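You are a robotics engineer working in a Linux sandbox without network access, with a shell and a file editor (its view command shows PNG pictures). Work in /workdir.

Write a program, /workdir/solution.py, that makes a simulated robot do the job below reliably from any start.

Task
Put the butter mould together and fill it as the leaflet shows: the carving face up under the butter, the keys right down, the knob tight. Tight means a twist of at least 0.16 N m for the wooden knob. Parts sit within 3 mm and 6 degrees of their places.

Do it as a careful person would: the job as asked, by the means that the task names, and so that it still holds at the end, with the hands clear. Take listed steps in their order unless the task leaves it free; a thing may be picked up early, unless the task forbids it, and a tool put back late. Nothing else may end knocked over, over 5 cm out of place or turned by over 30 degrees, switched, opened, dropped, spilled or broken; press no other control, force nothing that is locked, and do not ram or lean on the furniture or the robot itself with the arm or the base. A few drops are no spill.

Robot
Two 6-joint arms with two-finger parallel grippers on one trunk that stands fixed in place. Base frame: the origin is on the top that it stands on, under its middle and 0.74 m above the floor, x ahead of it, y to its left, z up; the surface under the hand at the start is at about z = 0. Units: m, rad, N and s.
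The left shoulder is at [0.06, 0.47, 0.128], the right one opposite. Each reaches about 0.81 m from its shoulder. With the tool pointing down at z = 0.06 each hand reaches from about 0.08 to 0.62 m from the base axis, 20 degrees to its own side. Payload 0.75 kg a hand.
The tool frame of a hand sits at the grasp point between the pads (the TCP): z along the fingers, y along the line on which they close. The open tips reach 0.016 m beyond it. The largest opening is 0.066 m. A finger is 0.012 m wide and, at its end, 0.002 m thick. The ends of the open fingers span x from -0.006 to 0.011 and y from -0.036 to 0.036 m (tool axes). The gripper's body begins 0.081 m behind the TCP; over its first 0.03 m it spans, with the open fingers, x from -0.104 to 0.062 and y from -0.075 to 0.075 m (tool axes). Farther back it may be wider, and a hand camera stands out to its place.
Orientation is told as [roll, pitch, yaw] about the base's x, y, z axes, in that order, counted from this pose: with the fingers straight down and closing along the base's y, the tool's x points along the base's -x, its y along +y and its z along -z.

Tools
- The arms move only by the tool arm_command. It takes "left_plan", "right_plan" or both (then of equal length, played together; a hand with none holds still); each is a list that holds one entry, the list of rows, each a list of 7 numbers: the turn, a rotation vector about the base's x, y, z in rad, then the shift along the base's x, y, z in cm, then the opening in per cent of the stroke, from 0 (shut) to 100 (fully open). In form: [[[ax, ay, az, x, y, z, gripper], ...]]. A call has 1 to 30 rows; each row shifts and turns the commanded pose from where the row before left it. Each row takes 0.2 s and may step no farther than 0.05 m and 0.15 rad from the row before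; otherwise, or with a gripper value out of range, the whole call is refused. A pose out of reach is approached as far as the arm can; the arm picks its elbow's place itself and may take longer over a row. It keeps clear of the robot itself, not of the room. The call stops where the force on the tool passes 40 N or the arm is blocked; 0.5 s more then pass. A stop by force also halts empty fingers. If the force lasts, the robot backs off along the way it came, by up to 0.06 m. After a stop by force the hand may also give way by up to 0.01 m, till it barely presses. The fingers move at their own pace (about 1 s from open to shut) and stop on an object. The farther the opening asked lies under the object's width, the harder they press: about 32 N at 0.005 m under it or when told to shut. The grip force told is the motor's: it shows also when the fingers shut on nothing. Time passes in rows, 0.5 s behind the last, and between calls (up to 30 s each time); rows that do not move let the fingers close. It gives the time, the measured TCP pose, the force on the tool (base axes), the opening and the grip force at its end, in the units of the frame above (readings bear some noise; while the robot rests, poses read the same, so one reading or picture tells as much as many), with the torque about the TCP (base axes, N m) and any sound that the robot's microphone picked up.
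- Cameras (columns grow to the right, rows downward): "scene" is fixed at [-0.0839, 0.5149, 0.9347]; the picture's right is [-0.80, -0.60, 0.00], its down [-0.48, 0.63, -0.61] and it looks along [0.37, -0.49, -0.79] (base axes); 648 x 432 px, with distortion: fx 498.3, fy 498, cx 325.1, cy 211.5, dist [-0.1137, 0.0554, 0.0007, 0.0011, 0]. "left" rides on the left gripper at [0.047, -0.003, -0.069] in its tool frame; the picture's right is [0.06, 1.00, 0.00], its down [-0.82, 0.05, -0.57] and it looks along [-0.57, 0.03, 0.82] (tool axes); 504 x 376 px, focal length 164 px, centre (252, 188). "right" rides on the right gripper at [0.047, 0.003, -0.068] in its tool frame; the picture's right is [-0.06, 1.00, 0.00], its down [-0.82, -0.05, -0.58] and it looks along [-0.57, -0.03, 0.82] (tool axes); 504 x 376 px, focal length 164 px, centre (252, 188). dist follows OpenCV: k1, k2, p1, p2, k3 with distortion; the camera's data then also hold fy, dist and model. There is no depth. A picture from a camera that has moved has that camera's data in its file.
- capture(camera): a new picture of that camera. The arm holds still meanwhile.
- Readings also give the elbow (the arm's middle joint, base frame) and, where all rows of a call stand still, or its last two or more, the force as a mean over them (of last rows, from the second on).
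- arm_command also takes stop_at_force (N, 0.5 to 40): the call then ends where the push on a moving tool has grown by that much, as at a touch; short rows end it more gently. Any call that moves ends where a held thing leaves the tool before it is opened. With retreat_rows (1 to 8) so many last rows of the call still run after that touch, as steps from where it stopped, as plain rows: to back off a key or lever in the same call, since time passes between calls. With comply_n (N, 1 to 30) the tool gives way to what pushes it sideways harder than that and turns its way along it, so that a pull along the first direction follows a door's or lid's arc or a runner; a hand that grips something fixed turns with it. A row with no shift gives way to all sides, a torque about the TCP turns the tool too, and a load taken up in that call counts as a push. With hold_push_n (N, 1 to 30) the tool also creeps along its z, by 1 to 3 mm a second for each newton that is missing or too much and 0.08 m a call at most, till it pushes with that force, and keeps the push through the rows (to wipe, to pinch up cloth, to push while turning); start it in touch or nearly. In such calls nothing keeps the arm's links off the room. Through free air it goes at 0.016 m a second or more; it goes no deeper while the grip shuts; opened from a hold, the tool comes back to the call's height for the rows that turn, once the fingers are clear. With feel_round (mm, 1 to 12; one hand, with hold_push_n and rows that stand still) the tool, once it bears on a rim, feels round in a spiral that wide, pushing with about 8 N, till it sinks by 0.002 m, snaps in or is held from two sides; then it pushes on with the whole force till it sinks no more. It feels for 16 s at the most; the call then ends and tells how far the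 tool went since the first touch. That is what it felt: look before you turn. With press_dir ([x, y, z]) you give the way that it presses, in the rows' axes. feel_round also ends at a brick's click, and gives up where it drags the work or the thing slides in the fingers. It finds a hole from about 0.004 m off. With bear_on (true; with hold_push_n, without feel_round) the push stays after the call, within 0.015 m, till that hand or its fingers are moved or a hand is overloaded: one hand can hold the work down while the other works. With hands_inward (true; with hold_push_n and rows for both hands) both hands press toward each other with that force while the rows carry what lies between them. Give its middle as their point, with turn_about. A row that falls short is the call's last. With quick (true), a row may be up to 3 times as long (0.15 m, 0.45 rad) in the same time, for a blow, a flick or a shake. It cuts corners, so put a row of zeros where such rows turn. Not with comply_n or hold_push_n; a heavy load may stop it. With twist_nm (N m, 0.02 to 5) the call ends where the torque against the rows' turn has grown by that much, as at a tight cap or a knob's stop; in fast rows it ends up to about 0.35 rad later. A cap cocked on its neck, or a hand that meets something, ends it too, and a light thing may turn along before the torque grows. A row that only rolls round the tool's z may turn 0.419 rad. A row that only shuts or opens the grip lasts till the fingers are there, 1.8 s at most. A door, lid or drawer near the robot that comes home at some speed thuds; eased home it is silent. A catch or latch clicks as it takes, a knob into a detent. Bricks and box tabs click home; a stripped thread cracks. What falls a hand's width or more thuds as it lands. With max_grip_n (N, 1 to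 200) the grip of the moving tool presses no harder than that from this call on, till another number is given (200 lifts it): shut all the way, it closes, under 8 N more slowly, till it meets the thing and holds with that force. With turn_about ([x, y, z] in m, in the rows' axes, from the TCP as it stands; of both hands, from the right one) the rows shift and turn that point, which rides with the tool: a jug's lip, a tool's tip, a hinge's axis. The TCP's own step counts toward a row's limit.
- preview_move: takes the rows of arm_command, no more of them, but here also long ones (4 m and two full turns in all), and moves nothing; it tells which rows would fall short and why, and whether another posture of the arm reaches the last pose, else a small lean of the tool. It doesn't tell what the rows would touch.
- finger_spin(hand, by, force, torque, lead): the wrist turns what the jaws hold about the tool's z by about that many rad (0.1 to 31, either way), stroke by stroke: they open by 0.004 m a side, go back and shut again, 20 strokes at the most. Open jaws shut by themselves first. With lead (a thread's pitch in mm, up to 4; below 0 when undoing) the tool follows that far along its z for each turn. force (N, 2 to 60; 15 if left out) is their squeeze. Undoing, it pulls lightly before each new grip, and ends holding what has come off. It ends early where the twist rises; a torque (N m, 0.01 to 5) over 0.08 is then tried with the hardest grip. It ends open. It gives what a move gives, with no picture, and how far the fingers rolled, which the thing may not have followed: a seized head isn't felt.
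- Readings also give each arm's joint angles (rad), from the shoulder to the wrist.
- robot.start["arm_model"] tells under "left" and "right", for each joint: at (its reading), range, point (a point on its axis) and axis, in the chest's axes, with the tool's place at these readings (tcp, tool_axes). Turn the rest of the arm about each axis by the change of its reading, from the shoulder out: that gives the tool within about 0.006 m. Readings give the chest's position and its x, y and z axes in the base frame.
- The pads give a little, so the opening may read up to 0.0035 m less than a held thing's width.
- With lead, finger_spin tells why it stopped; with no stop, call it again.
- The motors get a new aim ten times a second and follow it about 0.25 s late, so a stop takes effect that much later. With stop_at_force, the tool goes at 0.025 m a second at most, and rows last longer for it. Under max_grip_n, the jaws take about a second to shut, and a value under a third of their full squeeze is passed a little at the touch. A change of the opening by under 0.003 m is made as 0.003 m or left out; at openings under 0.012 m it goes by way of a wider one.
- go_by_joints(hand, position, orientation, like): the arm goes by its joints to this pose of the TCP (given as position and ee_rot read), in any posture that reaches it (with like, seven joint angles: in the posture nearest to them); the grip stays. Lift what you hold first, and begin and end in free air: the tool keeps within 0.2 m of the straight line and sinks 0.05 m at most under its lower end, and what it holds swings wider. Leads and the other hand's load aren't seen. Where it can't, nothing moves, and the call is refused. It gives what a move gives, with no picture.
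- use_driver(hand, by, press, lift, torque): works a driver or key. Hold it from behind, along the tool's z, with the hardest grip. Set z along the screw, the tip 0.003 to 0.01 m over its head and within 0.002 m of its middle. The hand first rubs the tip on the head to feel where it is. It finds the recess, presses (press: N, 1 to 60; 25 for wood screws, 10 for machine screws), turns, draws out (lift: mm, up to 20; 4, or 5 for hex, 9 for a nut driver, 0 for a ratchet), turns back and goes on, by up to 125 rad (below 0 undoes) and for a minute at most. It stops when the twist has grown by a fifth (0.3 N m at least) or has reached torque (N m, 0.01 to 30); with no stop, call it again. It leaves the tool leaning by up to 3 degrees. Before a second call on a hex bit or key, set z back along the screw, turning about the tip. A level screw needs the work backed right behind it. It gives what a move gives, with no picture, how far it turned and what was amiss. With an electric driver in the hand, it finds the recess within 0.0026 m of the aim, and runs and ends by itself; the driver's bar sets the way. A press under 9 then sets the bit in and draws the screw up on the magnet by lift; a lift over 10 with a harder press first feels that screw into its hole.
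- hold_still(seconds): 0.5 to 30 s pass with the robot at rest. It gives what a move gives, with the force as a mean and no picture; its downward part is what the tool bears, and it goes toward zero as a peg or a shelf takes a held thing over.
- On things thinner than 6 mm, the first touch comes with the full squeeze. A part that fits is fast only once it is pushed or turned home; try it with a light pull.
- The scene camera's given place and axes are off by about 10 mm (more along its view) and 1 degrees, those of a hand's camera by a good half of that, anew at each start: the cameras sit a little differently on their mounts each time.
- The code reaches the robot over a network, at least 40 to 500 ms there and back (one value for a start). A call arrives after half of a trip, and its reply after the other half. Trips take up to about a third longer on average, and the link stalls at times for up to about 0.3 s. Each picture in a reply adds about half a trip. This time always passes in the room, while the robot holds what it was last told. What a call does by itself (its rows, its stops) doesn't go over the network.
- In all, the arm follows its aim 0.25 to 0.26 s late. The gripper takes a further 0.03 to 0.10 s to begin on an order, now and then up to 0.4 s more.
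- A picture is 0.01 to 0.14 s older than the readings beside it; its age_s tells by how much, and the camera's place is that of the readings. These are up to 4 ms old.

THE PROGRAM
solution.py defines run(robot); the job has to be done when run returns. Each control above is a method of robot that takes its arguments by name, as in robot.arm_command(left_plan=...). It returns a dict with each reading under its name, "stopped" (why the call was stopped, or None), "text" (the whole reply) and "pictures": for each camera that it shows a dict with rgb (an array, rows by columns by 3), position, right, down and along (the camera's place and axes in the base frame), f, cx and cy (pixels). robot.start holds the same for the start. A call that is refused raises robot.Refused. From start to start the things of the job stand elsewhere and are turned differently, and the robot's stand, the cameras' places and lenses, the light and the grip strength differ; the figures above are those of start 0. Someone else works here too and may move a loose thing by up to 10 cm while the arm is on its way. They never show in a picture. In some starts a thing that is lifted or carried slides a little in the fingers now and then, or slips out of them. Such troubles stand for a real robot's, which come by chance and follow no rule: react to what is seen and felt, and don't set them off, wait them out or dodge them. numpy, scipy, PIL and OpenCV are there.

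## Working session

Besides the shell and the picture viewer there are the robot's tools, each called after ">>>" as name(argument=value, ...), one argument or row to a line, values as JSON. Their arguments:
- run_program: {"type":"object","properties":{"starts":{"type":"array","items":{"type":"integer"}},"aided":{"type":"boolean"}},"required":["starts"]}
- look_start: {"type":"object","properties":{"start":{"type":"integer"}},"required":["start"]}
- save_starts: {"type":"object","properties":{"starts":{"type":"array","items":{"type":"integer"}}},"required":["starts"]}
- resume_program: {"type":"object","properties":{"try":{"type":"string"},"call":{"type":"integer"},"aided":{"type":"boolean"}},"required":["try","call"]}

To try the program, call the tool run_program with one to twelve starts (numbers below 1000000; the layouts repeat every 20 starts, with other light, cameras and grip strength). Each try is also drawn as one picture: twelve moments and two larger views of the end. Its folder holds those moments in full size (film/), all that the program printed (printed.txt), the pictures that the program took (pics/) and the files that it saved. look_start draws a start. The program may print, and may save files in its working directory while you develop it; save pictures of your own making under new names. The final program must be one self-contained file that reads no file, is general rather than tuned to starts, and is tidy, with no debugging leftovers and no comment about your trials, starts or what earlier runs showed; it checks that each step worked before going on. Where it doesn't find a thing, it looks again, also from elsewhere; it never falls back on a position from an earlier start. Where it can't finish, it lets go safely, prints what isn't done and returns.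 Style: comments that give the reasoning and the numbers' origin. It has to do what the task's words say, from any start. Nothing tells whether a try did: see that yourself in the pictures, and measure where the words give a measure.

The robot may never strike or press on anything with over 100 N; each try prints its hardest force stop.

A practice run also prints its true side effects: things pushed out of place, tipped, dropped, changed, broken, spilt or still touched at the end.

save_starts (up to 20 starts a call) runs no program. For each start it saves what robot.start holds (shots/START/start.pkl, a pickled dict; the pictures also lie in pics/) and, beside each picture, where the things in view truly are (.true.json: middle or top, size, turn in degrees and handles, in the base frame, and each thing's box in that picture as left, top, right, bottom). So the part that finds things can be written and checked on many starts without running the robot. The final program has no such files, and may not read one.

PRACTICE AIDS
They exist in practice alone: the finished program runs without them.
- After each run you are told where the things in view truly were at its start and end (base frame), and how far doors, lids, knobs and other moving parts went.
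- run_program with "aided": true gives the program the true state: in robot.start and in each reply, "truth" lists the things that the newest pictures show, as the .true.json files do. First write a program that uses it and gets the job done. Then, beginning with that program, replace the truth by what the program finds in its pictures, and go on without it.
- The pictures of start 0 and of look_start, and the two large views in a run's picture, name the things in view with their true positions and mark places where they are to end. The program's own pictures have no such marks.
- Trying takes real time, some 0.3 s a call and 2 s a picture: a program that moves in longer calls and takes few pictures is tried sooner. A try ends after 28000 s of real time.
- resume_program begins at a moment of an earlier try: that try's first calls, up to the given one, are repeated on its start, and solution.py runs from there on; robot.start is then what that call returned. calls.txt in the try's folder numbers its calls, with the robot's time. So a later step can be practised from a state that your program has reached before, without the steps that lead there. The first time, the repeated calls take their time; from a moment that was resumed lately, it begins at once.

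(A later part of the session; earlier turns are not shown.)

```bash
cd /workdir; ls; ls dev old | head -120; wc -l dev/g_*.py
```

```text
all.txt
dev
old
pics
runs
shots
solution.py
start0
dev:
base0.py
bk.py
bk2.py
bu.pkl
bu.py
bu2.py
bu3.py
bu4.py
build.py
c1.py
c2.py
ed.py
ev.py
fm.py
fm1.py
fm2.py
fm2_0.pkl
fm2_1.pkl
fm2_l0.pkl
fm2_l1.pkl
fm3.py
fm4.py
fm5.py
fm6.py
fm7.py
g_bench.py
g_geom.py
g_hand.py
g_job.py
g_models.py
g_shape.py
g_vision.py
hb.py
holdset.py
hs.py
hv.py
kb.py
kc.py
kf.py
kn.py
lay.py
lg.py
lib.py
lk.py
mounts.pkl
mounts2.pkl
ms.py
pp.py
pr.py
replay.py
sb.py
sheet.py
show.py
st.py
st2.py
t1.py
t10.py
t11.py
t12.py
t13.py
t14.py
t15.py
t16.py
t17.py
t18.py
t19.py
t2.py
t20.py
t21.py
t22.py
t23.py
t24.py
t25.py
t26.py
t27.py
t28.py
t29.py
t3.py
t30.py
t31.py
t4.py
t5.py
t6.py
t7.py
t8.py
t9.py
variants.txt
viewT.pkl
x_dev.py
x_drag.py
x_drop.py
x_exp.py
x_id.py
x_id2.py
x_knob.py
x_move.py
x_sink.py
x_spin.py
x_survey.py

old:
dev_029
dev_030
dev_032
dev_035
dev_036
dev_037
dev_041
dev_046
dev_048
  457 dev/g_bench.py
  128 dev/g_geom.py
  287 dev/g_hand.py
  694 dev/g_job.py
   71 dev/g_models.py
  166 dev/g_shape.py
  229 dev/g_vision.py
 2032 total
```

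```bash
cd /workdir; cat dev/g_job.py | head -420
```

```text
# ---------------------------------------------------------------- handling the parts

class Grasp:
    """How a part is taken, across its x: the width there and the fingertips' height on it (mm).

    view gives a cost for the camera's pose in the part's frame; along lists places along the part's y,
    turns the turns (degrees) after which the part looks the same.
    """

    def __init__(self, width, height, opening, view=None, along=(0,), turns=(0, 180), force=200, tip=TIP):
        self.width, self.height, self.opening = width * MM, height * MM, opening * MM
        self.view, self.along, self.turns, self.force, self.tip = view, along, turns, force, tip

    def pose(self, flip, tilt, along=0):
        R = rot(X * tilt) @ rot(Z * flip * np.pi / 2) @ DOWN
        return pose(Y * along * MM + Z * self.height - R @ self.tip, R)


def from_aside(camera):
    """From 55 mm to one side, the camera sees past a part to its foot."""
    return max(55 - abs(camera[1, 3]) / MM, 0) / 10


def with_an_end(camera):
    """Only an end shows where a side board is along its length; the picture spans 49 degrees up and down."""
    ends = apply(inv(camera), np.array([[0, -90, 62], [0, 90, 62]]) * MM)
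    return max(np.arctan2(-ends[:, 1], ends[:, 2]).max() / DEG - 43, 0)


def leaning_back(camera):
    """Leaning back by 10 degrees, the camera clears the end boards even if the block pivots in the fingers."""
    return max(np.arcsin(-camera[2, 2]) / DEG - 45, 0) / 4


GRASPS = {END_BOARD: Grasp(56, 56, 66, from_aside),
          BLOCK: Grasp(54.6, 4, 66, leaning_back, along=(-10, 10)),  # the camera then ends beyond an end board
          SIDE_BOARD: Grasp(12, 45, 30, with_an_end, along=(-30, -20, -10, 10, 20, 30)),
          KEY: Grasp(19, 59, 36, from_aside, turns=[0]),
          BUTTER: Grasp(52, 26, 66, from_aside, force=5.5),  # it dents from about 7 N on
          PRESSER: Grasp(22, 20, 40, from_aside),
          KNOB: Grasp(36, 22, 52, turns=range(0, 360, 30), tip=TIP * Z)}
TILTS, STEEP = range(-45, 46, 5), range(-55, 56, 5)  # of the tool against the part's z
STANDOFF = 0.06
AWKWARD = 8  # a plan's cost; the usual ones are under 5
ORIGIN = np.zeros(3)


def back(T, distance):
    """The tool's pose T, drawn back along the fingers."""
    return T @ pose(-distance * Z)


def lifted(T, height):
    return shifted(T, height * MM * Z)


class Worker(Bench):
    """Takes parts and leads them into their places. Its goals are poses in the plinth's frame.

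    The arm is soft, about 1.2 N for each mm by which it is held back, and the plinth slides at 3 to 4 N.
    Its force readings are far coarser than that, so a touch is told by how far the arm lags.
    """

    def __init__(self, robot):
        super().__init__(robot)
        self.trim = ORIGIN  # makes up for the way the arm misses its aim at present
        self.reviewed, self.views = True, []  # whether the mould has been checked, and in which views

    @property
    def held(self):
        return self.on_plinth(self.hand.load)

    # ------------------------------------------------------------ choosing a grasp

    def strain(self, hand, poses, opening, body):
        """A cost for going through these poses of the tool: infinite if one is out of reach or not clear."""
        cost, q = 0.0, None
        for T in poses:
            q = hand.solve(T, q)
            if q is None or min(q[2], q[4]) < 0.25:
                return np.inf
            # A nearly straight elbow makes the arm imprecise, and the wrist should keep off its stops.
            spare = (hand.chain.range[:, 1] - np.abs(q))[[3, 5]].min()
            cost = max(cost, 20 * (0.75 - q[2]), 10 * (0.3 - spare))
        room = min(self.room(hand, T, opening, [*self.others(body), self.leaflet, TRUNK]) for T in poses)
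        return cost + max(8 - room / MM, 0) / 3 if room > 0 else np.inf

    def best_route(self, hand, body, G, routes):
        """The cost of the route that is easiest with the grasp G, and that route."""
        def cost(route):
            poses = [self.plinth.T @ T @ G for T in route]
            return self.strain(hand, [*poses, back(poses[-1], 0.03)], GRASPS[body.shape].width + 8 * MM, body)
        return min(((cost(route), route) for route in routes), key=first)

    def plan(self, hand, body, routes, tilts):
        """The best (cost, turn of the part's own axes, grasp) for taking it along one of the routes."""
        grasp, best, options = GRASPS[body.shape], (np.inf, None, None), []
        for flip, tilt, along in itertools.product((-1, 1), tilts, grasp.along):
            G = grasp.pose(flip, tilt * DEG, along)
            options.append(((tilt / 30) ** 2 + abs(along) / 30 + (grasp.view(G @ hand.mount) if grasp.view else 0), G))

        def taking(T):
            return self.strain(hand, [T, back(T, STANDOFF), lifted(T, 40)], grasp.opening, body)

        for cost, G in sorted(options, key=first):
            if cost < best[0]:
                here, turn = min((taking(body.T @ pose(yaw=t * DEG) @ G), t * DEG) for t in grasp.turns)
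                if cost + here < best[0]:
                    best = min(best, (cost + here + self.best_route(hand, body, G, routes)[0], turn, G), key=first)
        return best

    def choose(self, shape, routes, hands, tilts):
        """The best plan for a part of this shape, with its hand and part. The first hand is preferred."""
        for hand in self.hands:
            if hand.load and hand.load.shape is shape:
                cost = self.best_route(hand, hand.load, hand.grasp, routes)[0]
                return cost if hand in hands else np.inf, 0.0, hand.grasp, hand, hand.load
        # One that lies on the mould is in the way, so it comes first.
        loose = [b for b in self.loose(shape) if b.carrier] or self.loose(shape)
        best = np.inf, None, None, None, None
        for hand in hands:
            if not hand.load and best[0] > AWKWARD:
                best = min(best, *[(*self.plan(hand, b, routes, tilts), hand, b) for b in loose], key=first)
        return best

    # ------------------------------------------------------------ taking

    def fetch(self, shape, routes, hands, tilts=TILTS, direct=False):
        """Has one of the hands take a part of this shape, unless it holds one. Returns the best route.

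        If that is awkward, the part is first stood on the free table in front of the plinth, which both
        hands reach with ease.
        """
        cost, turn, G, hand, body = self.choose(shape, routes, hands, tilts)
        ways = self.ways_to_table(shape) if cost > AWKWARD and not direct and shape not in SLENDER else []
        if ways:
            self.set_down(self.fetch(shape, ways, self.hands, STEEP, direct=True)[-1])
            return self.fetch(shape, routes, hands, tilts, direct=True)
        if hand is None:
            self.put_back()
            for body in self.loose(shape):  # it may not be where it seemed to be
                self.lose(body)
            raise Trouble(f"there is no way to take the {NAMES[shape]}")
        if not hand.load:
            body.T = body.T @ pose(yaw=turn)
            self.pick(hand, body, G)
        self.use(hand)
        return self.best_route(hand, body, hand.grasp, routes)[1]

    def ways_to_table(self, shape, rest=np.eye(4)):
        spots = [place(x, y, -22, yaw * DEG) @ rest
                 for x in (-135, -165) for y in (0, -40, 40) for yaw in range(0, 360, 45)]
        standing = [b for b in self.bodies if b.carrier not in self.hands]
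        return [[lifted(T, 40), T] for T in spots
                if all(clearance(Body(shape, self.plinth.T @ T), b) > 10 * MM for b in standing)]

    def pick(self, hand, body, G):
        grasp = GRASPS[body.shape]
        self.use(hand)
        hand.opening = grasp.opening
        hand.sync()
        hand.travel(back(body.T @ G, STANDOFF), self.ceiling)
        self.check_loose(hand, body, spread([2, 2, 0.7], [0.5, 0.5, 2]))
        hand.move(back(body.T @ G, 0.025))
        self.check_loose(hand, body, spread([1, 1, 0.5], [0.3, 0.3, 1]))
        hand.move(body.T @ G, pace=0.005)
        if norm(gap(hand.T, body.T @ G)[:3]) > 7 * MM:
            raise Trouble(f"the fingers do not get round the {body.name}")
        body.source = body.T if body.source is None else body.source
        hand.take(body, grasp.force)
        # The pads give, so the opening reads up to 3.5 mm less than the width.
        if not -4.5 * MM < hand.width - grasp.width < 2.5 * MM:
            self.lose(hand.hand_off())
            raise Trouble(f"the fingers have not closed well on the {body.name}")
        body.score = 0.75
        self.lift()
        if body.shape is KEY:  # it shows better against the tray than against its dark holder
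            hand.travel(shifted(hand.T, 0.04 * self.plinth.T[:3, 0]), self.ceiling, sink=False)
        self.look(hand)

    def lift(self):
        """Takes the load out of whatever it stands in."""
        hand, (x, y, z) = self.hand, (self.held - place(0, 0, 0))[:3, 3] / MM
        self.trim, hand.load.grounded, hand.load.fresh = ORIGIN, False, True
        if hand.load.shape is SIDE_BOARD and abs(x) < 75 and abs(y) < 30 and z < 28:
            self.bring(shifted(self.held, (np.sign(x) * 80 - x) * MM * X))  # off the tenons
        if hand.load.shape is END_BOARD and abs(x) < 10 and abs(abs(y) - SLOT_Y) < 5 and z < 0:
            self.bring(place(x, y, z + 1, yaw_of(self.held)))  # leaning, it would wedge in its slot
        if hand.load.corners[:, 2].min() < self.ceiling:
            hand.shift(35 * MM * Z, pace=0.006)

    # ------------------------------------------------------------ leading in

    def bring(self, *poses, pace=0.004, point=ORIGIN):
        """Moves the load through these poses. Returns by how many mm its point falls short of the last."""
        self.hand.move(*[self.plinth.T @ shifted(T, self.trim) @ self.hand.grasp for T in poses], pace=pace)
        return (apply(poses[-1], point) - apply(self.held, point)) / MM

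    def allow_for(self, miss):
        """Trims later aims by a part of a miss, since not all of it comes again."""
        self.trim = np.clip(self.trim + 0.6 * miss, -4 * MM, 4 * MM)

    def hover(self, where):
        """Carries the load over and comes down to the pose where(), checking on the way."""
        hand, self.trim = self.hand, ORIGIN
        hand.travel(self.plinth.T @ lifted(where(), 20) @ hand.grasp, self.ceiling, sink=False)
        self.watch(hand)
        for height in (20, 0):
            if (self.held - where())[2, 3] / MM > height * 1.7:
                self.bring(lifted(where(), height), pace=0.006)
                self.watch(hand)

    def feed(self, at, way, depths, point=ORIGIN, give=3.0):
        """Leads the load along way to at(depth), depth by depth, till it lags by give (mm) or rides up."""
        for depth in depths:
            miss = self.bring(at(depth), pace=0.0025, point=point)
            if miss @ way > give or miss[2] < -give - 1:
                break

    def enter(self, at, way, across, point=ORIGIN, needed=2.0, proof=lambda: True):
        """Pecks at an opening till the load's point is seen to be so many mm in, and proof() agrees.

        at(depth) gives the load's pose that deep in the opening, which it enters along way. Openings
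        leave 0.5 to 1 mm to each side, and arm and pictures are each good to about 0.5 mm. So the steps
        of the run-up trim the aim, and later pecks try beside it, along the axes in across.
        """
        spots = sorted(itertools.product(range(-3, 4), repeat=len(across)), key=norm)[:13]
        for spot in [spots[0], *spots]:
            aside = 0.9 * MM * np.dot(spot, across)
            self.bring(shifted(at(-7), aside))
            for depth in (-4.5, -2):
                miss = self.bring(shifted(at(depth), aside), pace=0.0025, point=point)
                if self.hand.load.grounded:  # it is aimed too low on purpose, and friction holds it back
                    miss[2] = min(miss[2] + 2, 0)
                else:
                    miss -= (miss @ way) * way
                self.allow_for(miss * MM)
            self.feed(lambda d: shifted(at(d), aside), way, np.arange(0.5, needed + 4, 1.75), point)
            self.watch(self.hand)
            if (apply(self.held, point) - apply(at(0), point)) @ way > needed * MM and proof():
                self.trim = self.trim + aside
                return
            # Straight back first: moving aside while it touches would make it pivot.
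            self.hand.shift(self.plinth.T[:3, :3] @ way * -6 * MM, pace=0.004)
        raise Trouble(f"the {self.hand.load.name} does not go in")

    def settle(self, T, press, slack):
        """Lowers the load to T and aims press mm farther. It must get to within slack mm, and drops the rest."""
        height = (self.held - T)[2, 3] / MM
        depths = np.linspace(-height, press, int(abs(height + press) / 4) + 2)[1:]
        self.feed(lambda depth: lifted(T, -depth), -Z, depths, give=max(press + 2, 4))
        self.watch(self.hand)
        if (self.held - T)[2, 3] > slack * MM:
            raise Trouble(f"the {self.hand.load.name} does not go right down")

    # ------------------------------------------------------------ letting go

    def release(self, seat, play=10 * MM):
        hand = self.hand
        hand.relax()
        body = hand.hand_off(self.plinth)
        body.seat = body.local = seat
        hand.grip(hand.width + play)
        hand.back_off()
        self.review([self.watch(hand)], body)

    def movable(self, body):
        """Whether a seated part could be knocked out of its place, since the next part does not hold it yet."""
        lock = {END_BOARD: SIDE_BOARD, BLOCK: SIDE_BOARD, SIDE_BOARD: KEY, PRESSER: KNOB}.get(body.shape)
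        return lock is not None and all(clearance(body, other) > 3 * MM for other in self.seated(lock))

    def review(self, views=(), newest=None):
        """Checks the newest part of the mould and the movable ones, from more sides if one looks doubtful."""
        hand = self.lookout()
        views = [*views, *self.inspect(hand)]
        parts = [b for b in self.seated() if b is newest or self.movable(b)]
        doubtful = [b for b in parts if accord(views, [b], self.others(b)) < MATCH]
        if doubtful:
            views += self.inspect(hand, (-90, 90))
        for body in parts:
            if body is newest or body in doubtful:
                self.confirm(views, body)
        self.reviewed, self.views = True, views

    def set_down(self, T):
        """Stands the load at T, off the mould."""
        hand = self.hand
        self.hover(lambda: lifted(T, 8))
        self.feed(lambda depth: lifted(T, -depth), -Z, (-4, 0, 3))
        self.look(hand)
        hand.relax()
        body = hand.hand_off()
        hand.grip(GRASPS[body.shape].opening)
        hand.back_off(0.045)
        self.check_loose(hand, body, spread([1, 1, 0.5], [0.3, 0.3, 1]))

    def put_back(self):
        """Returns whatever the hands hold to where it was taken from, or else to the free table."""
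        for hand in sorted(self.hands, key=lambda h: h is not self.hand):
            if body := hand.load:
                self.use(hand)
                source = inv(self.plinth.T) @ body.source
                cost, route = self.best_route(hand, body, hand.grasp, [[lifted(source, 40), source]])
                if cost == np.inf and body.shape not in SLENDER:
                    route = self.best_route(hand, body, hand.grasp, [route, *self.ways_to_table(body.shape)])[1]
                self.set_down(route[-1])

    def recover(self):
        """Gets the hand clear after a step has failed, and finds out whether it still has its load."""
        hand, self.reviewed = self.hand, not self.seated()
        if hand.load:
            try:
                hand.grip(0)
            except Trouble:
                self.lose(hand.hand_off())
        if hand.load:
            self.lift()
            # A part may have shifted in the fingers in a way that the pictures do not make out.
            hand.load.failures += 1
            if (hand.load.score < 0.4 or hand.load.failures % 2 == 0) and hand.load.shape not in SLENDER:
                self.put_back()
        else:
            hand.grip(max(hand.width + 10 * MM, hand.opening))
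            if apply(hand.T, TIP)[2] < self.ceiling:
                hand.back_off()
        hand.sync()


# ---------------------------------------------------------------- the leaflet's steps

PITCH = 1.25  # mm, of the stud's thread: the knob sinks 1.05 mm in a stroke of 5.3 rad
TURN = 5.2  # a stroke, with the last joint's zero in its middle; that joint's stops are at 3.05
UPRIGHT = GRASPS[KNOB].pose(1, 0)
RIM = 62  # mm, the mould's height above the plinth


class Job(Worker):
    def __init__(self, robot):
        super().__init__(robot)
        self.steps = [*[(END_BOARD, place(0, end * SLOT_Y, -8), self.set_end_board) for end in (-1, 1)],
                      (BLOCK, place(0, 0, 0), self.lay_block),
                      *[(SIDE_BOARD, place(side * 34, 0, 0), self.slide_side_board) for side in (1, -1)],
                      *[(KEY, place(side * 49.5, end * SLOT_Y, 8, np.arccos(side)), self.drive_key)
                        for end in (1, -1) for side in (1, -1)],
                      (BUTTER, place(0, 0, 12), self.put_butter),
                      (PRESSER, place(0, 0, 50), self.lay_presser),
                      (KNOB, place(0, 0, 82), self.screw_knob)]
        self.stud = None  # the knob's pose at the foot of the stud, turned as when a stroke begins

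    def due(self):
        return [step for step in self.steps if all(body.seat is not step[1] for body in self.bodies)]

    def advance(self):
        """Does the next thing that is due. Tells whether there was one."""
        if not self.mapped:
            self.survey()
        elif self.astray:
            self.search_mould()
        elif self.lost and self.lookout().load:
            self.put_back()
        elif self.lost:
            body = self.lost[0]
            seat = next(seat for shape, seat, _ in self.due() if shape is body.shape)
            self.search(body, lifted(seat, 7) if body.shape is KNOB else seat)  # a knob drops as far as the thread
        elif not self.reviewed:
            self.review()
        elif self.due():
            _, seat, step = self.due()[0]
            step(seat)
        else:
            return False
        return True

    def set_end_board(self, seat):
        self.fetch(END_BOARD, [[lifted(seat, 25), seat]], self.hands)
        self.hover(lambda: lifted(seat, 17))
        self.enter(lambda depth: lifted(seat, 8 - depth), -Z, [X, Y])
        self.settle(seat, 3, 3)
        self.release(seat)

    def lay_block(self, seat):
        """Tilted, the block has 6 mm to spare between the end boards; most goes to the end that passes a rim."""
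        def tilted(angle, height, toward_low_end=0):
            middle = place(0, -np.sign(angle) * toward_low_end, height + 49.4 * abs(np.sin(angle * DEG)) + 6)
            return middle @ pose(R=rot(X * angle * DEG)) @ pose(-6 * MM * Z)

        routes = [[tilted(a, 68, -3), tilted(a, 26, 1), tilted(a, 4, 0.7), tilted(a / 2, 3), seat] for a in (-27, 27)]
        route = self.fetch(BLOCK, routes, self.hands)
        self.hover(lambda: route[0])
        for here, T in zip(route, route[1:4]):
            self.allow_for((here - self.held)[:3, 3] * [1, 1, 0])
            if norm(self.bring(T, pace=0.005)) > 5:
                raise Trouble("the carved block does not pass between the end boards")
            self.watch(self.hand)
        self.bring(lifted(seat, 2.5))
        self.settle(seat, 1, 4)
        self.release(seat)

    def slide_side_board(self, seat):
        """Led in askew, the board takes one tenon first; that end board then yields as it seeks the other.

        It is kept lightly pressed onto the plinth: if it rides 1 mm high, it prises up the end boards.
        """
        side, low = np.sign(seat[0, 3]), -1.5
        way = -side * X
        self.fetch(SIDE_BOARD, [[place(side * 82, 0, 30), place(side * 82, 0, 0), seat]], self.hands)
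        hand = self.hand
        camera = seat @ hand.grasp @ hand.mount
        ends = sorted(self.seated(END_BOARD), key=lambda b: abs((b.seat - camera)[1, 3]))
        mortises = [end.seat[1, 3] * Y for end in ends]

        def facing(lead, depths, height=low):
            """The board's pose so many mm onto each tenon, and in line with the lead one."""
            tips = [apply(self.on_plinth(end), np.array([side * 64, 0, 40]) * MM) + depth * MM * way
                    for end, depth in zip(ends, depths)]
            yaw = -(tips[0] - tips[1])[0] / (mortises[0] - mortises[1])[1]
            return place(*tips[lead][:2] / MM, height, yaw) @ pose(-6 * MM * way - mortises[lead])
```

```bash
cd /workdir; cat dev/g_job.py | tail -n +421
```

```text
        self.hover(lambda: facing(0, (-8, -16), 8))
        self.ground(facing(0, (-8, -16)))
        self.enter(lambda depth: facing(0, (depth, depth - 8)), way, [Y], mortises[0])
        self.enter(lambda depth: facing(1, (7.5 + depth / 3, depth)), way, [Y], mortises[1])
        self.trim = self.trim * X
        hand.grip(0, max_grip_n=10)  # in a light grip the board stays level by itself
        stalls = 0
        while stalls < 6:
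            self.ground(self.held)
            # 18 mm at a time, in case the whole mould slides along.
            left = (seat - self.held)[:3, 3] @ way / MM
            depths = np.linspace(-left, min(18 - left, 1), 7 if left > 8 else 4)[1:]
            self.feed(lambda depth: lifted(shifted(seat, depth * MM * way), low), way, depths)
            self.watch(hand)
            before, left = left, (seat - self.held)[:3, 3] @ way / MM
            if left < 1 + 0.2 * stalls:
                return self.release(seat)
            if before - left < 6:  # let go for a moment, the boards drop back from wherever they have jammed
                stalls += 1
                slid = apply(hand.grasp, TIP)[2] - GRASPS[SIDE_BOARD].height
                hand.relax()
                hand.grip(hand.width + 8 * MM)
                hand.shift(-slid * Z)
                hand.grip(0)
        raise Trouble("the side board does not slide home")

    def ground(self, T):
        """Presses the load onto the plinth at T: it turns level in the fingers, and its height is known."""
        hand = self.hand
        self.bring(place(*T[:2, 3] / MM, -4, yaw_of(T)))
        tips = apply(hand.grasp, TIP)
        T = self.held @ pose(tips, rot(X * -np.arctan2(*self.held[2, 1:3]))) @ pose(-tips)
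        T[2, 3] = PLINTH_TOP
        hand.load.T, hand.load.grounded = self.plinth.T @ T, True
        self.watch(hand)

    def drive_key(self, seat):
        """The key's flat side goes to the board; its tapered end lets it start 1 mm farther out."""
        self.fetch(KEY, [[lifted(seat, 45) @ pose(5 * MM * X), seat]], self.hands[::-1])
        board = min(self.seated(END_BOARD), key=lambda b: abs((b.seat - seat)[1, 3]))

        def in_slot(depth):
            slot = np.array([np.sign(seat[0, 3]) * 50.5, 0, 50 - depth]) * MM
            return pose(apply(self.on_plinth(board), slot), seat[:3, :3])

        self.hover(lambda: in_slot(-9) @ pose(4 * MM * X))
        # Seen end on, the key's depth is uncertain by 3 mm. It rubs in its slot, so it gets about 8 N.
        self.enter(in_slot, -Z, [Y], needed=4.5)
        self.settle(in_slot(34), 7, 6)
        self.release(seat)

    def lead_into_mould(self, shape, half, wall, T):
        """Puts one end of a part in, clear of the wall, then moves it up to that wall and lowers the other.

        half is half its length, wall how far out that end is aimed (mm; the wall is at 50), T its goal.
        """
        def tipped(end, y, z, angle):
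            return place(0, end * y, z) @ pose(R=rot(-end * angle * DEG * X)) @ pose(-end * half * MM * Y)

        routes = {end: [tipped(end, 44, RIM + 25, 8), tipped(end, 44, RIM - 6, 8), T] for end in (-1, 1)}
        end = 1 if self.fetch(shape, list(routes.values()), self.hands[::-1]) is routes[1] else -1
        self.hover(lambda: tipped(end, 44, RIM + 9, 8))
        self.enter(lambda depth: tipped(end, 44, RIM - depth, 8), -Z, [X], end * half * MM * Y)
        self.bring(tipped(end, wall, RIM - 6, 8), tipped(end, wall, RIM - 8, 0), pace=0.002)
        self.watch(self.hand)
        if apply(self.held, np.outer([-half, half], MM * Y))[:, 2].max() > place(0, 0, RIM - 3)[2, 3]:
            raise Trouble(f"an end of the {NAMES[shape]} has caught on the rim")

    def put_butter(self, seat):
        """There is no room for the fingers in the mould, so the butter slides down the last 29 mm alone."""
        low = lifted(seat, 29)
        self.lead_into_mould(BUTTER, 48, 50.5, low)
        self.settle(low, 0, 7)
        self.release(seat, 4 * MM)
        # It bounces as it lands, and has 3 mm of play.
        butter = self.seated(BUTTER)[0]
        for _ in range(4):
            miss = -self.butter_offset(butter)
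            if norm(miss) < 2 * MM:
                return
            self.drag(apply(butter.T, 38 * MM * Z), self.plinth.T[:3, :3] @ miss)

    def butter_offset(self, butter):
        """How far the butter lies from the middle of the mould, to about 0.5 mm.

        A wall's rim is easily taken for its edge, so the fit sets out from all four corners. Its round
        edges fade into the walls' shade: the fit errs by 0.4 mm, and shows 0.6 of an offset along y.
        """
        views, butter.local = self.inspect(self.hand), butter.seat
        guesses = [butter.T @ pose([x * MM, y * MM, 0]) for x in (-2.5, 2.5) for y in (-2, 2)]
        best_fit(butter, PLAY[BUTTER], views, [butter], 4, self.others(butter), guesses)
        return (butter.local[:3, 3] - 0.4 * MM) * [1, 1 / 0.6, 0]

    def drag(self, top, step):
        """Presses the shut fingers on a thing's top with about 3 N, and slides it along by step."""
        hand = self.hand
        hand.grip(0)
        T = shifted(hand.T, top - apply(hand.T, TIP))
        hand.move(lifted(T, 12))
        self.look(hand)
        for depth in np.arange(-3, 8, 1.5):
            hand.move(lifted(T, -depth), pace=0.004)
            if depth > 1 and (hand.T - T)[2, 3] / MM + depth > 2.5:
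                break
        # The arm's give and the pads' creep use up 2.5 mm of the stroke.
        hand.move(shifted(lifted(T, -depth), step + 2.5 * MM * unit(step)), pace=0.01)
        hand.shift(35 * MM * Z)

    def lay_presser(self, seat):
        self.lead_into_mould(PRESSER, 49, 51.5, seat)
        self.settle(seat, 1.5, 4)
        self.release(seat)

    def on_stud(self, height, turn=0.0):
        """The knob's pose so many mm above its seat, after this much of a stroke."""
        return lifted(self.stud, height - PITCH * turn / (2 * np.pi)) @ pose(yaw=-turn)

    def around(self, height, turn=0.0):
        return self.plinth.T @ self.on_stud(height, turn) @ UPRIGHT

    def stroke(self, height, *turns):
        self.hand.move(*[self.around(height, turn) for turn in np.linspace(*turns, 5)[1:]], pace=0.014)

    def find_stud(self, seat):
        """The presser has 2 mm of play. Its edges are easily taken for the mould's, so only its boss is fitted."""
        presser = self.seated(PRESSER)[0]
        boss = Body(BOSS, self.plinth.T @ presser.seat)
        fit(self.views, [boss], {boss: spread([1, 1, 0.3], 0.1)}, 3, self.others(presser, self.hand.load))
        return shifted(seat, self.on_plinth(boss)[:3, 3] * [1, 1, 0])

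    def stand_up(self, knob):
        """Stands the knob up if it has toppled. From afar it looks much the same however it lies.

        Near the table the tool can tilt only about 50 degrees either way, so a knob that lies on its head
        is first laid on its side.
        """
        for _ in range(4):
            middle = apply(knob.T, KNOB.centre)
            views = self.look_round(self.empty_hands(middle)[0], middle, 0.07, [knob], sink=True)
            self.lose(knob)
            if not self.locate(knob, views, middle, 0.03):
                raise Trouble("the knob is not where it was")
            lean = np.arccos(knob.T[2, 2]) / DEG
            if lean < 30:
                return
            rest, tilts = (pose(1.5 * MM * Z) @ leaning(78), range(-134, -121, 2)) if lean > 135 else (pose(), STEEP)
            self.set_down(self.fetch(KNOB, self.ways_to_table(KNOB, rest), self.hands, tilts, direct=True)[-1])
        raise Trouble("the knob does not stay upright")

    def screw_knob(self, seat):
        """The wrist turns the knob, so a hand must stand upright over the stud: the one that stretches less."""
        knob, grasp = next(b for b in self.bodies if b.shape is KNOB), GRASPS[KNOB]
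        routes = [[lifted(seat, z) @ pose(yaw=yaw * DEG) for z in (28, 8)] for yaw in range(0, 360, 30)]
        postures = [(h.solve(self.plinth.T @ T @ UPRIGHT), h, T) for h in self.hands for T, _ in routes]
        if all(q is None for q, _, _ in postures):
            raise Trouble("no hand reaches over the stud")
        q, hand, above = max(postures, key=lambda p: 0 if p[0] is None else p[0][2])
        start = pose(yaw=yaw_of(above) + TURN / 2 - hand.sign * q[5])
        self.stud = self.find_stud(seat) @ start
        if knob.seat is None:
            if not self.left.load and not self.right.load:
                self.stand_up(knob)
            self.fetch(KNOB, routes, [hand], [0])
            # The knob is round, so it may count as turned any way in the fingers.
            knob.local = knob.local @ pose(yaw=-yaw_of(UPRIGHT @ knob.local))
            hand.travel(self.around(36), self.ceiling, sink=False)
            self.views.append(self.watch(hand))
            self.stud = self.find_stud(seat) @ start
            self.hover(lambda: self.on_stud(21))
            # The stud is 11.3 mm long, and the knob slides down to 7 mm before the thread takes.
            self.enter(lambda depth: self.on_stud(11.3 - depth), -Z, [X, Y], needed=2.5, proof=self.takes_thread)
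            hand.relax()
            hand.hand_off(self.plinth)
            knob.seat = knob.local = self.on_stud(7, TURN)
            hand.grip(grasp.opening)
            hand.roll(-TURN)
        else:
            self.use(hand)
            hand.opening = grasp.opening
            hand.travel(self.around(40), self.ceiling)
        for _ in range(12):
            self.watch(hand)
            height = (knob.local - seat)[2, 3] / MM
            self.poise(self.around(height))
            # A light grip slips at about 0.15 N m, should the knob get to its seat early.
            hand.grip(0, max_grip_n=12 if height > 1.5 else 30)
            if hand.width < grasp.width - 5 * MM:
                self.lose(knob)
                raise Trouble("the knob is not on the stud")
            if height > 1.5:
                hand.roll(TURN)
            elif self.tighten():
                knob.seat = knob.local = seat
                hand.grip(grasp.opening)
                hand.back_off()
                return self.review([self.watch(hand)], knob)
            knob.seat = knob.local = self.on_stud(max(height, 1), TURN)
            hand.grip(grasp.opening)
            hand.roll(-TURN)
        raise Trouble("the knob does not get tight")

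    def poise(self, T):
        """Brings the open hand to rest at T. Once it grips, any shift of it would drag the loose presser along."""
        hand, trim = self.hand, ORIGIN
        hand.sync()
        for _ in range(5):
            hand.move(shifted(T, trim))
            hand.relax()
            miss = (T - hand.T)[:3, 3]
            if norm(miss[:2]) < 1.3 * MM and abs(miss[2]) < 3 * MM:
                return
            trim = np.clip(trim + 0.4 * miss, -3 * MM, 3 * MM)

    def takes_thread(self):
        """Gives the held knob a stroke, and tells by its place whether the thread has taken.

        It then is 6 mm above its seat. On the stud's top it gets to 8 mm, as the butter gives under the push.
        """
        hand = self.hand
        if norm((self.held - self.stud)[:2, 3]) > 3 * MM:
            return False
        height = 6.5 + (hand.grasp - UPRIGHT)[2, 3] / MM
        self.stroke(height, 0, TURN)
        self.watch(hand)
        off = (self.held - self.stud)[:3, 3] / MM
        if off[2] < 7.3 and norm(off[:2]) < 2.8:
            return True
        self.stroke(height + 1, TURN, -0.3)
        return False

    def tighten(self):
        """Turns the knob step by step through one stroke, and tells whether it has got tight.

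        On its seat the knob takes 0.7 N m more for each rad. The reading includes 0.04 N m of friction
        in the wrist and has as much noise, so three readings must show 0.26 N m on average.
        """
        turn, twists = 0.0, [0.0] * 3
        while turn < TURN - 0.2:
            step = 0.2 if twists[-1] < 0.12 else 0.04
            turn += step
            self.hand.roll(step)
            twists.append(self.hand.twist)
            # A weak grip may slip sooner, and a little less is still tight.
            if np.mean(twists[-3:]) > 0.26 or (len(twists) > 15 and np.mean(twists[-15:]) > 0.21):
                return True
        return False

    def leave(self):
        """Puts back whatever is still held, and takes both hands away."""
        with contextlib.suppress(Trouble):
            self.put_back()
        for hand in sorted(self.hands, key=lambda h: h is not self.hand):
            with contextlib.suppress(Trouble):
                self.park(hand)


def run(robot):
    job = Job(robot)
    # Each new try begins with backing off and looking; so many leave room for slips and moved parts.
    for tries in range(20):
        try:
            if tries:
                job.recover()
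            while job.advance():
                pass
            break
        except Trouble as trouble:
            print(f"Trouble: {trouble}.")
    else:
        with contextlib.suppress(Trouble):
            job.recover()
    job.leave()
    missing = [NAMES[shape] for shape, _, _ in job.due()]
    print(f"Not done: {', '.join(missing)}." if missing else "The mould is together and filled, and the knob is tight.")
```

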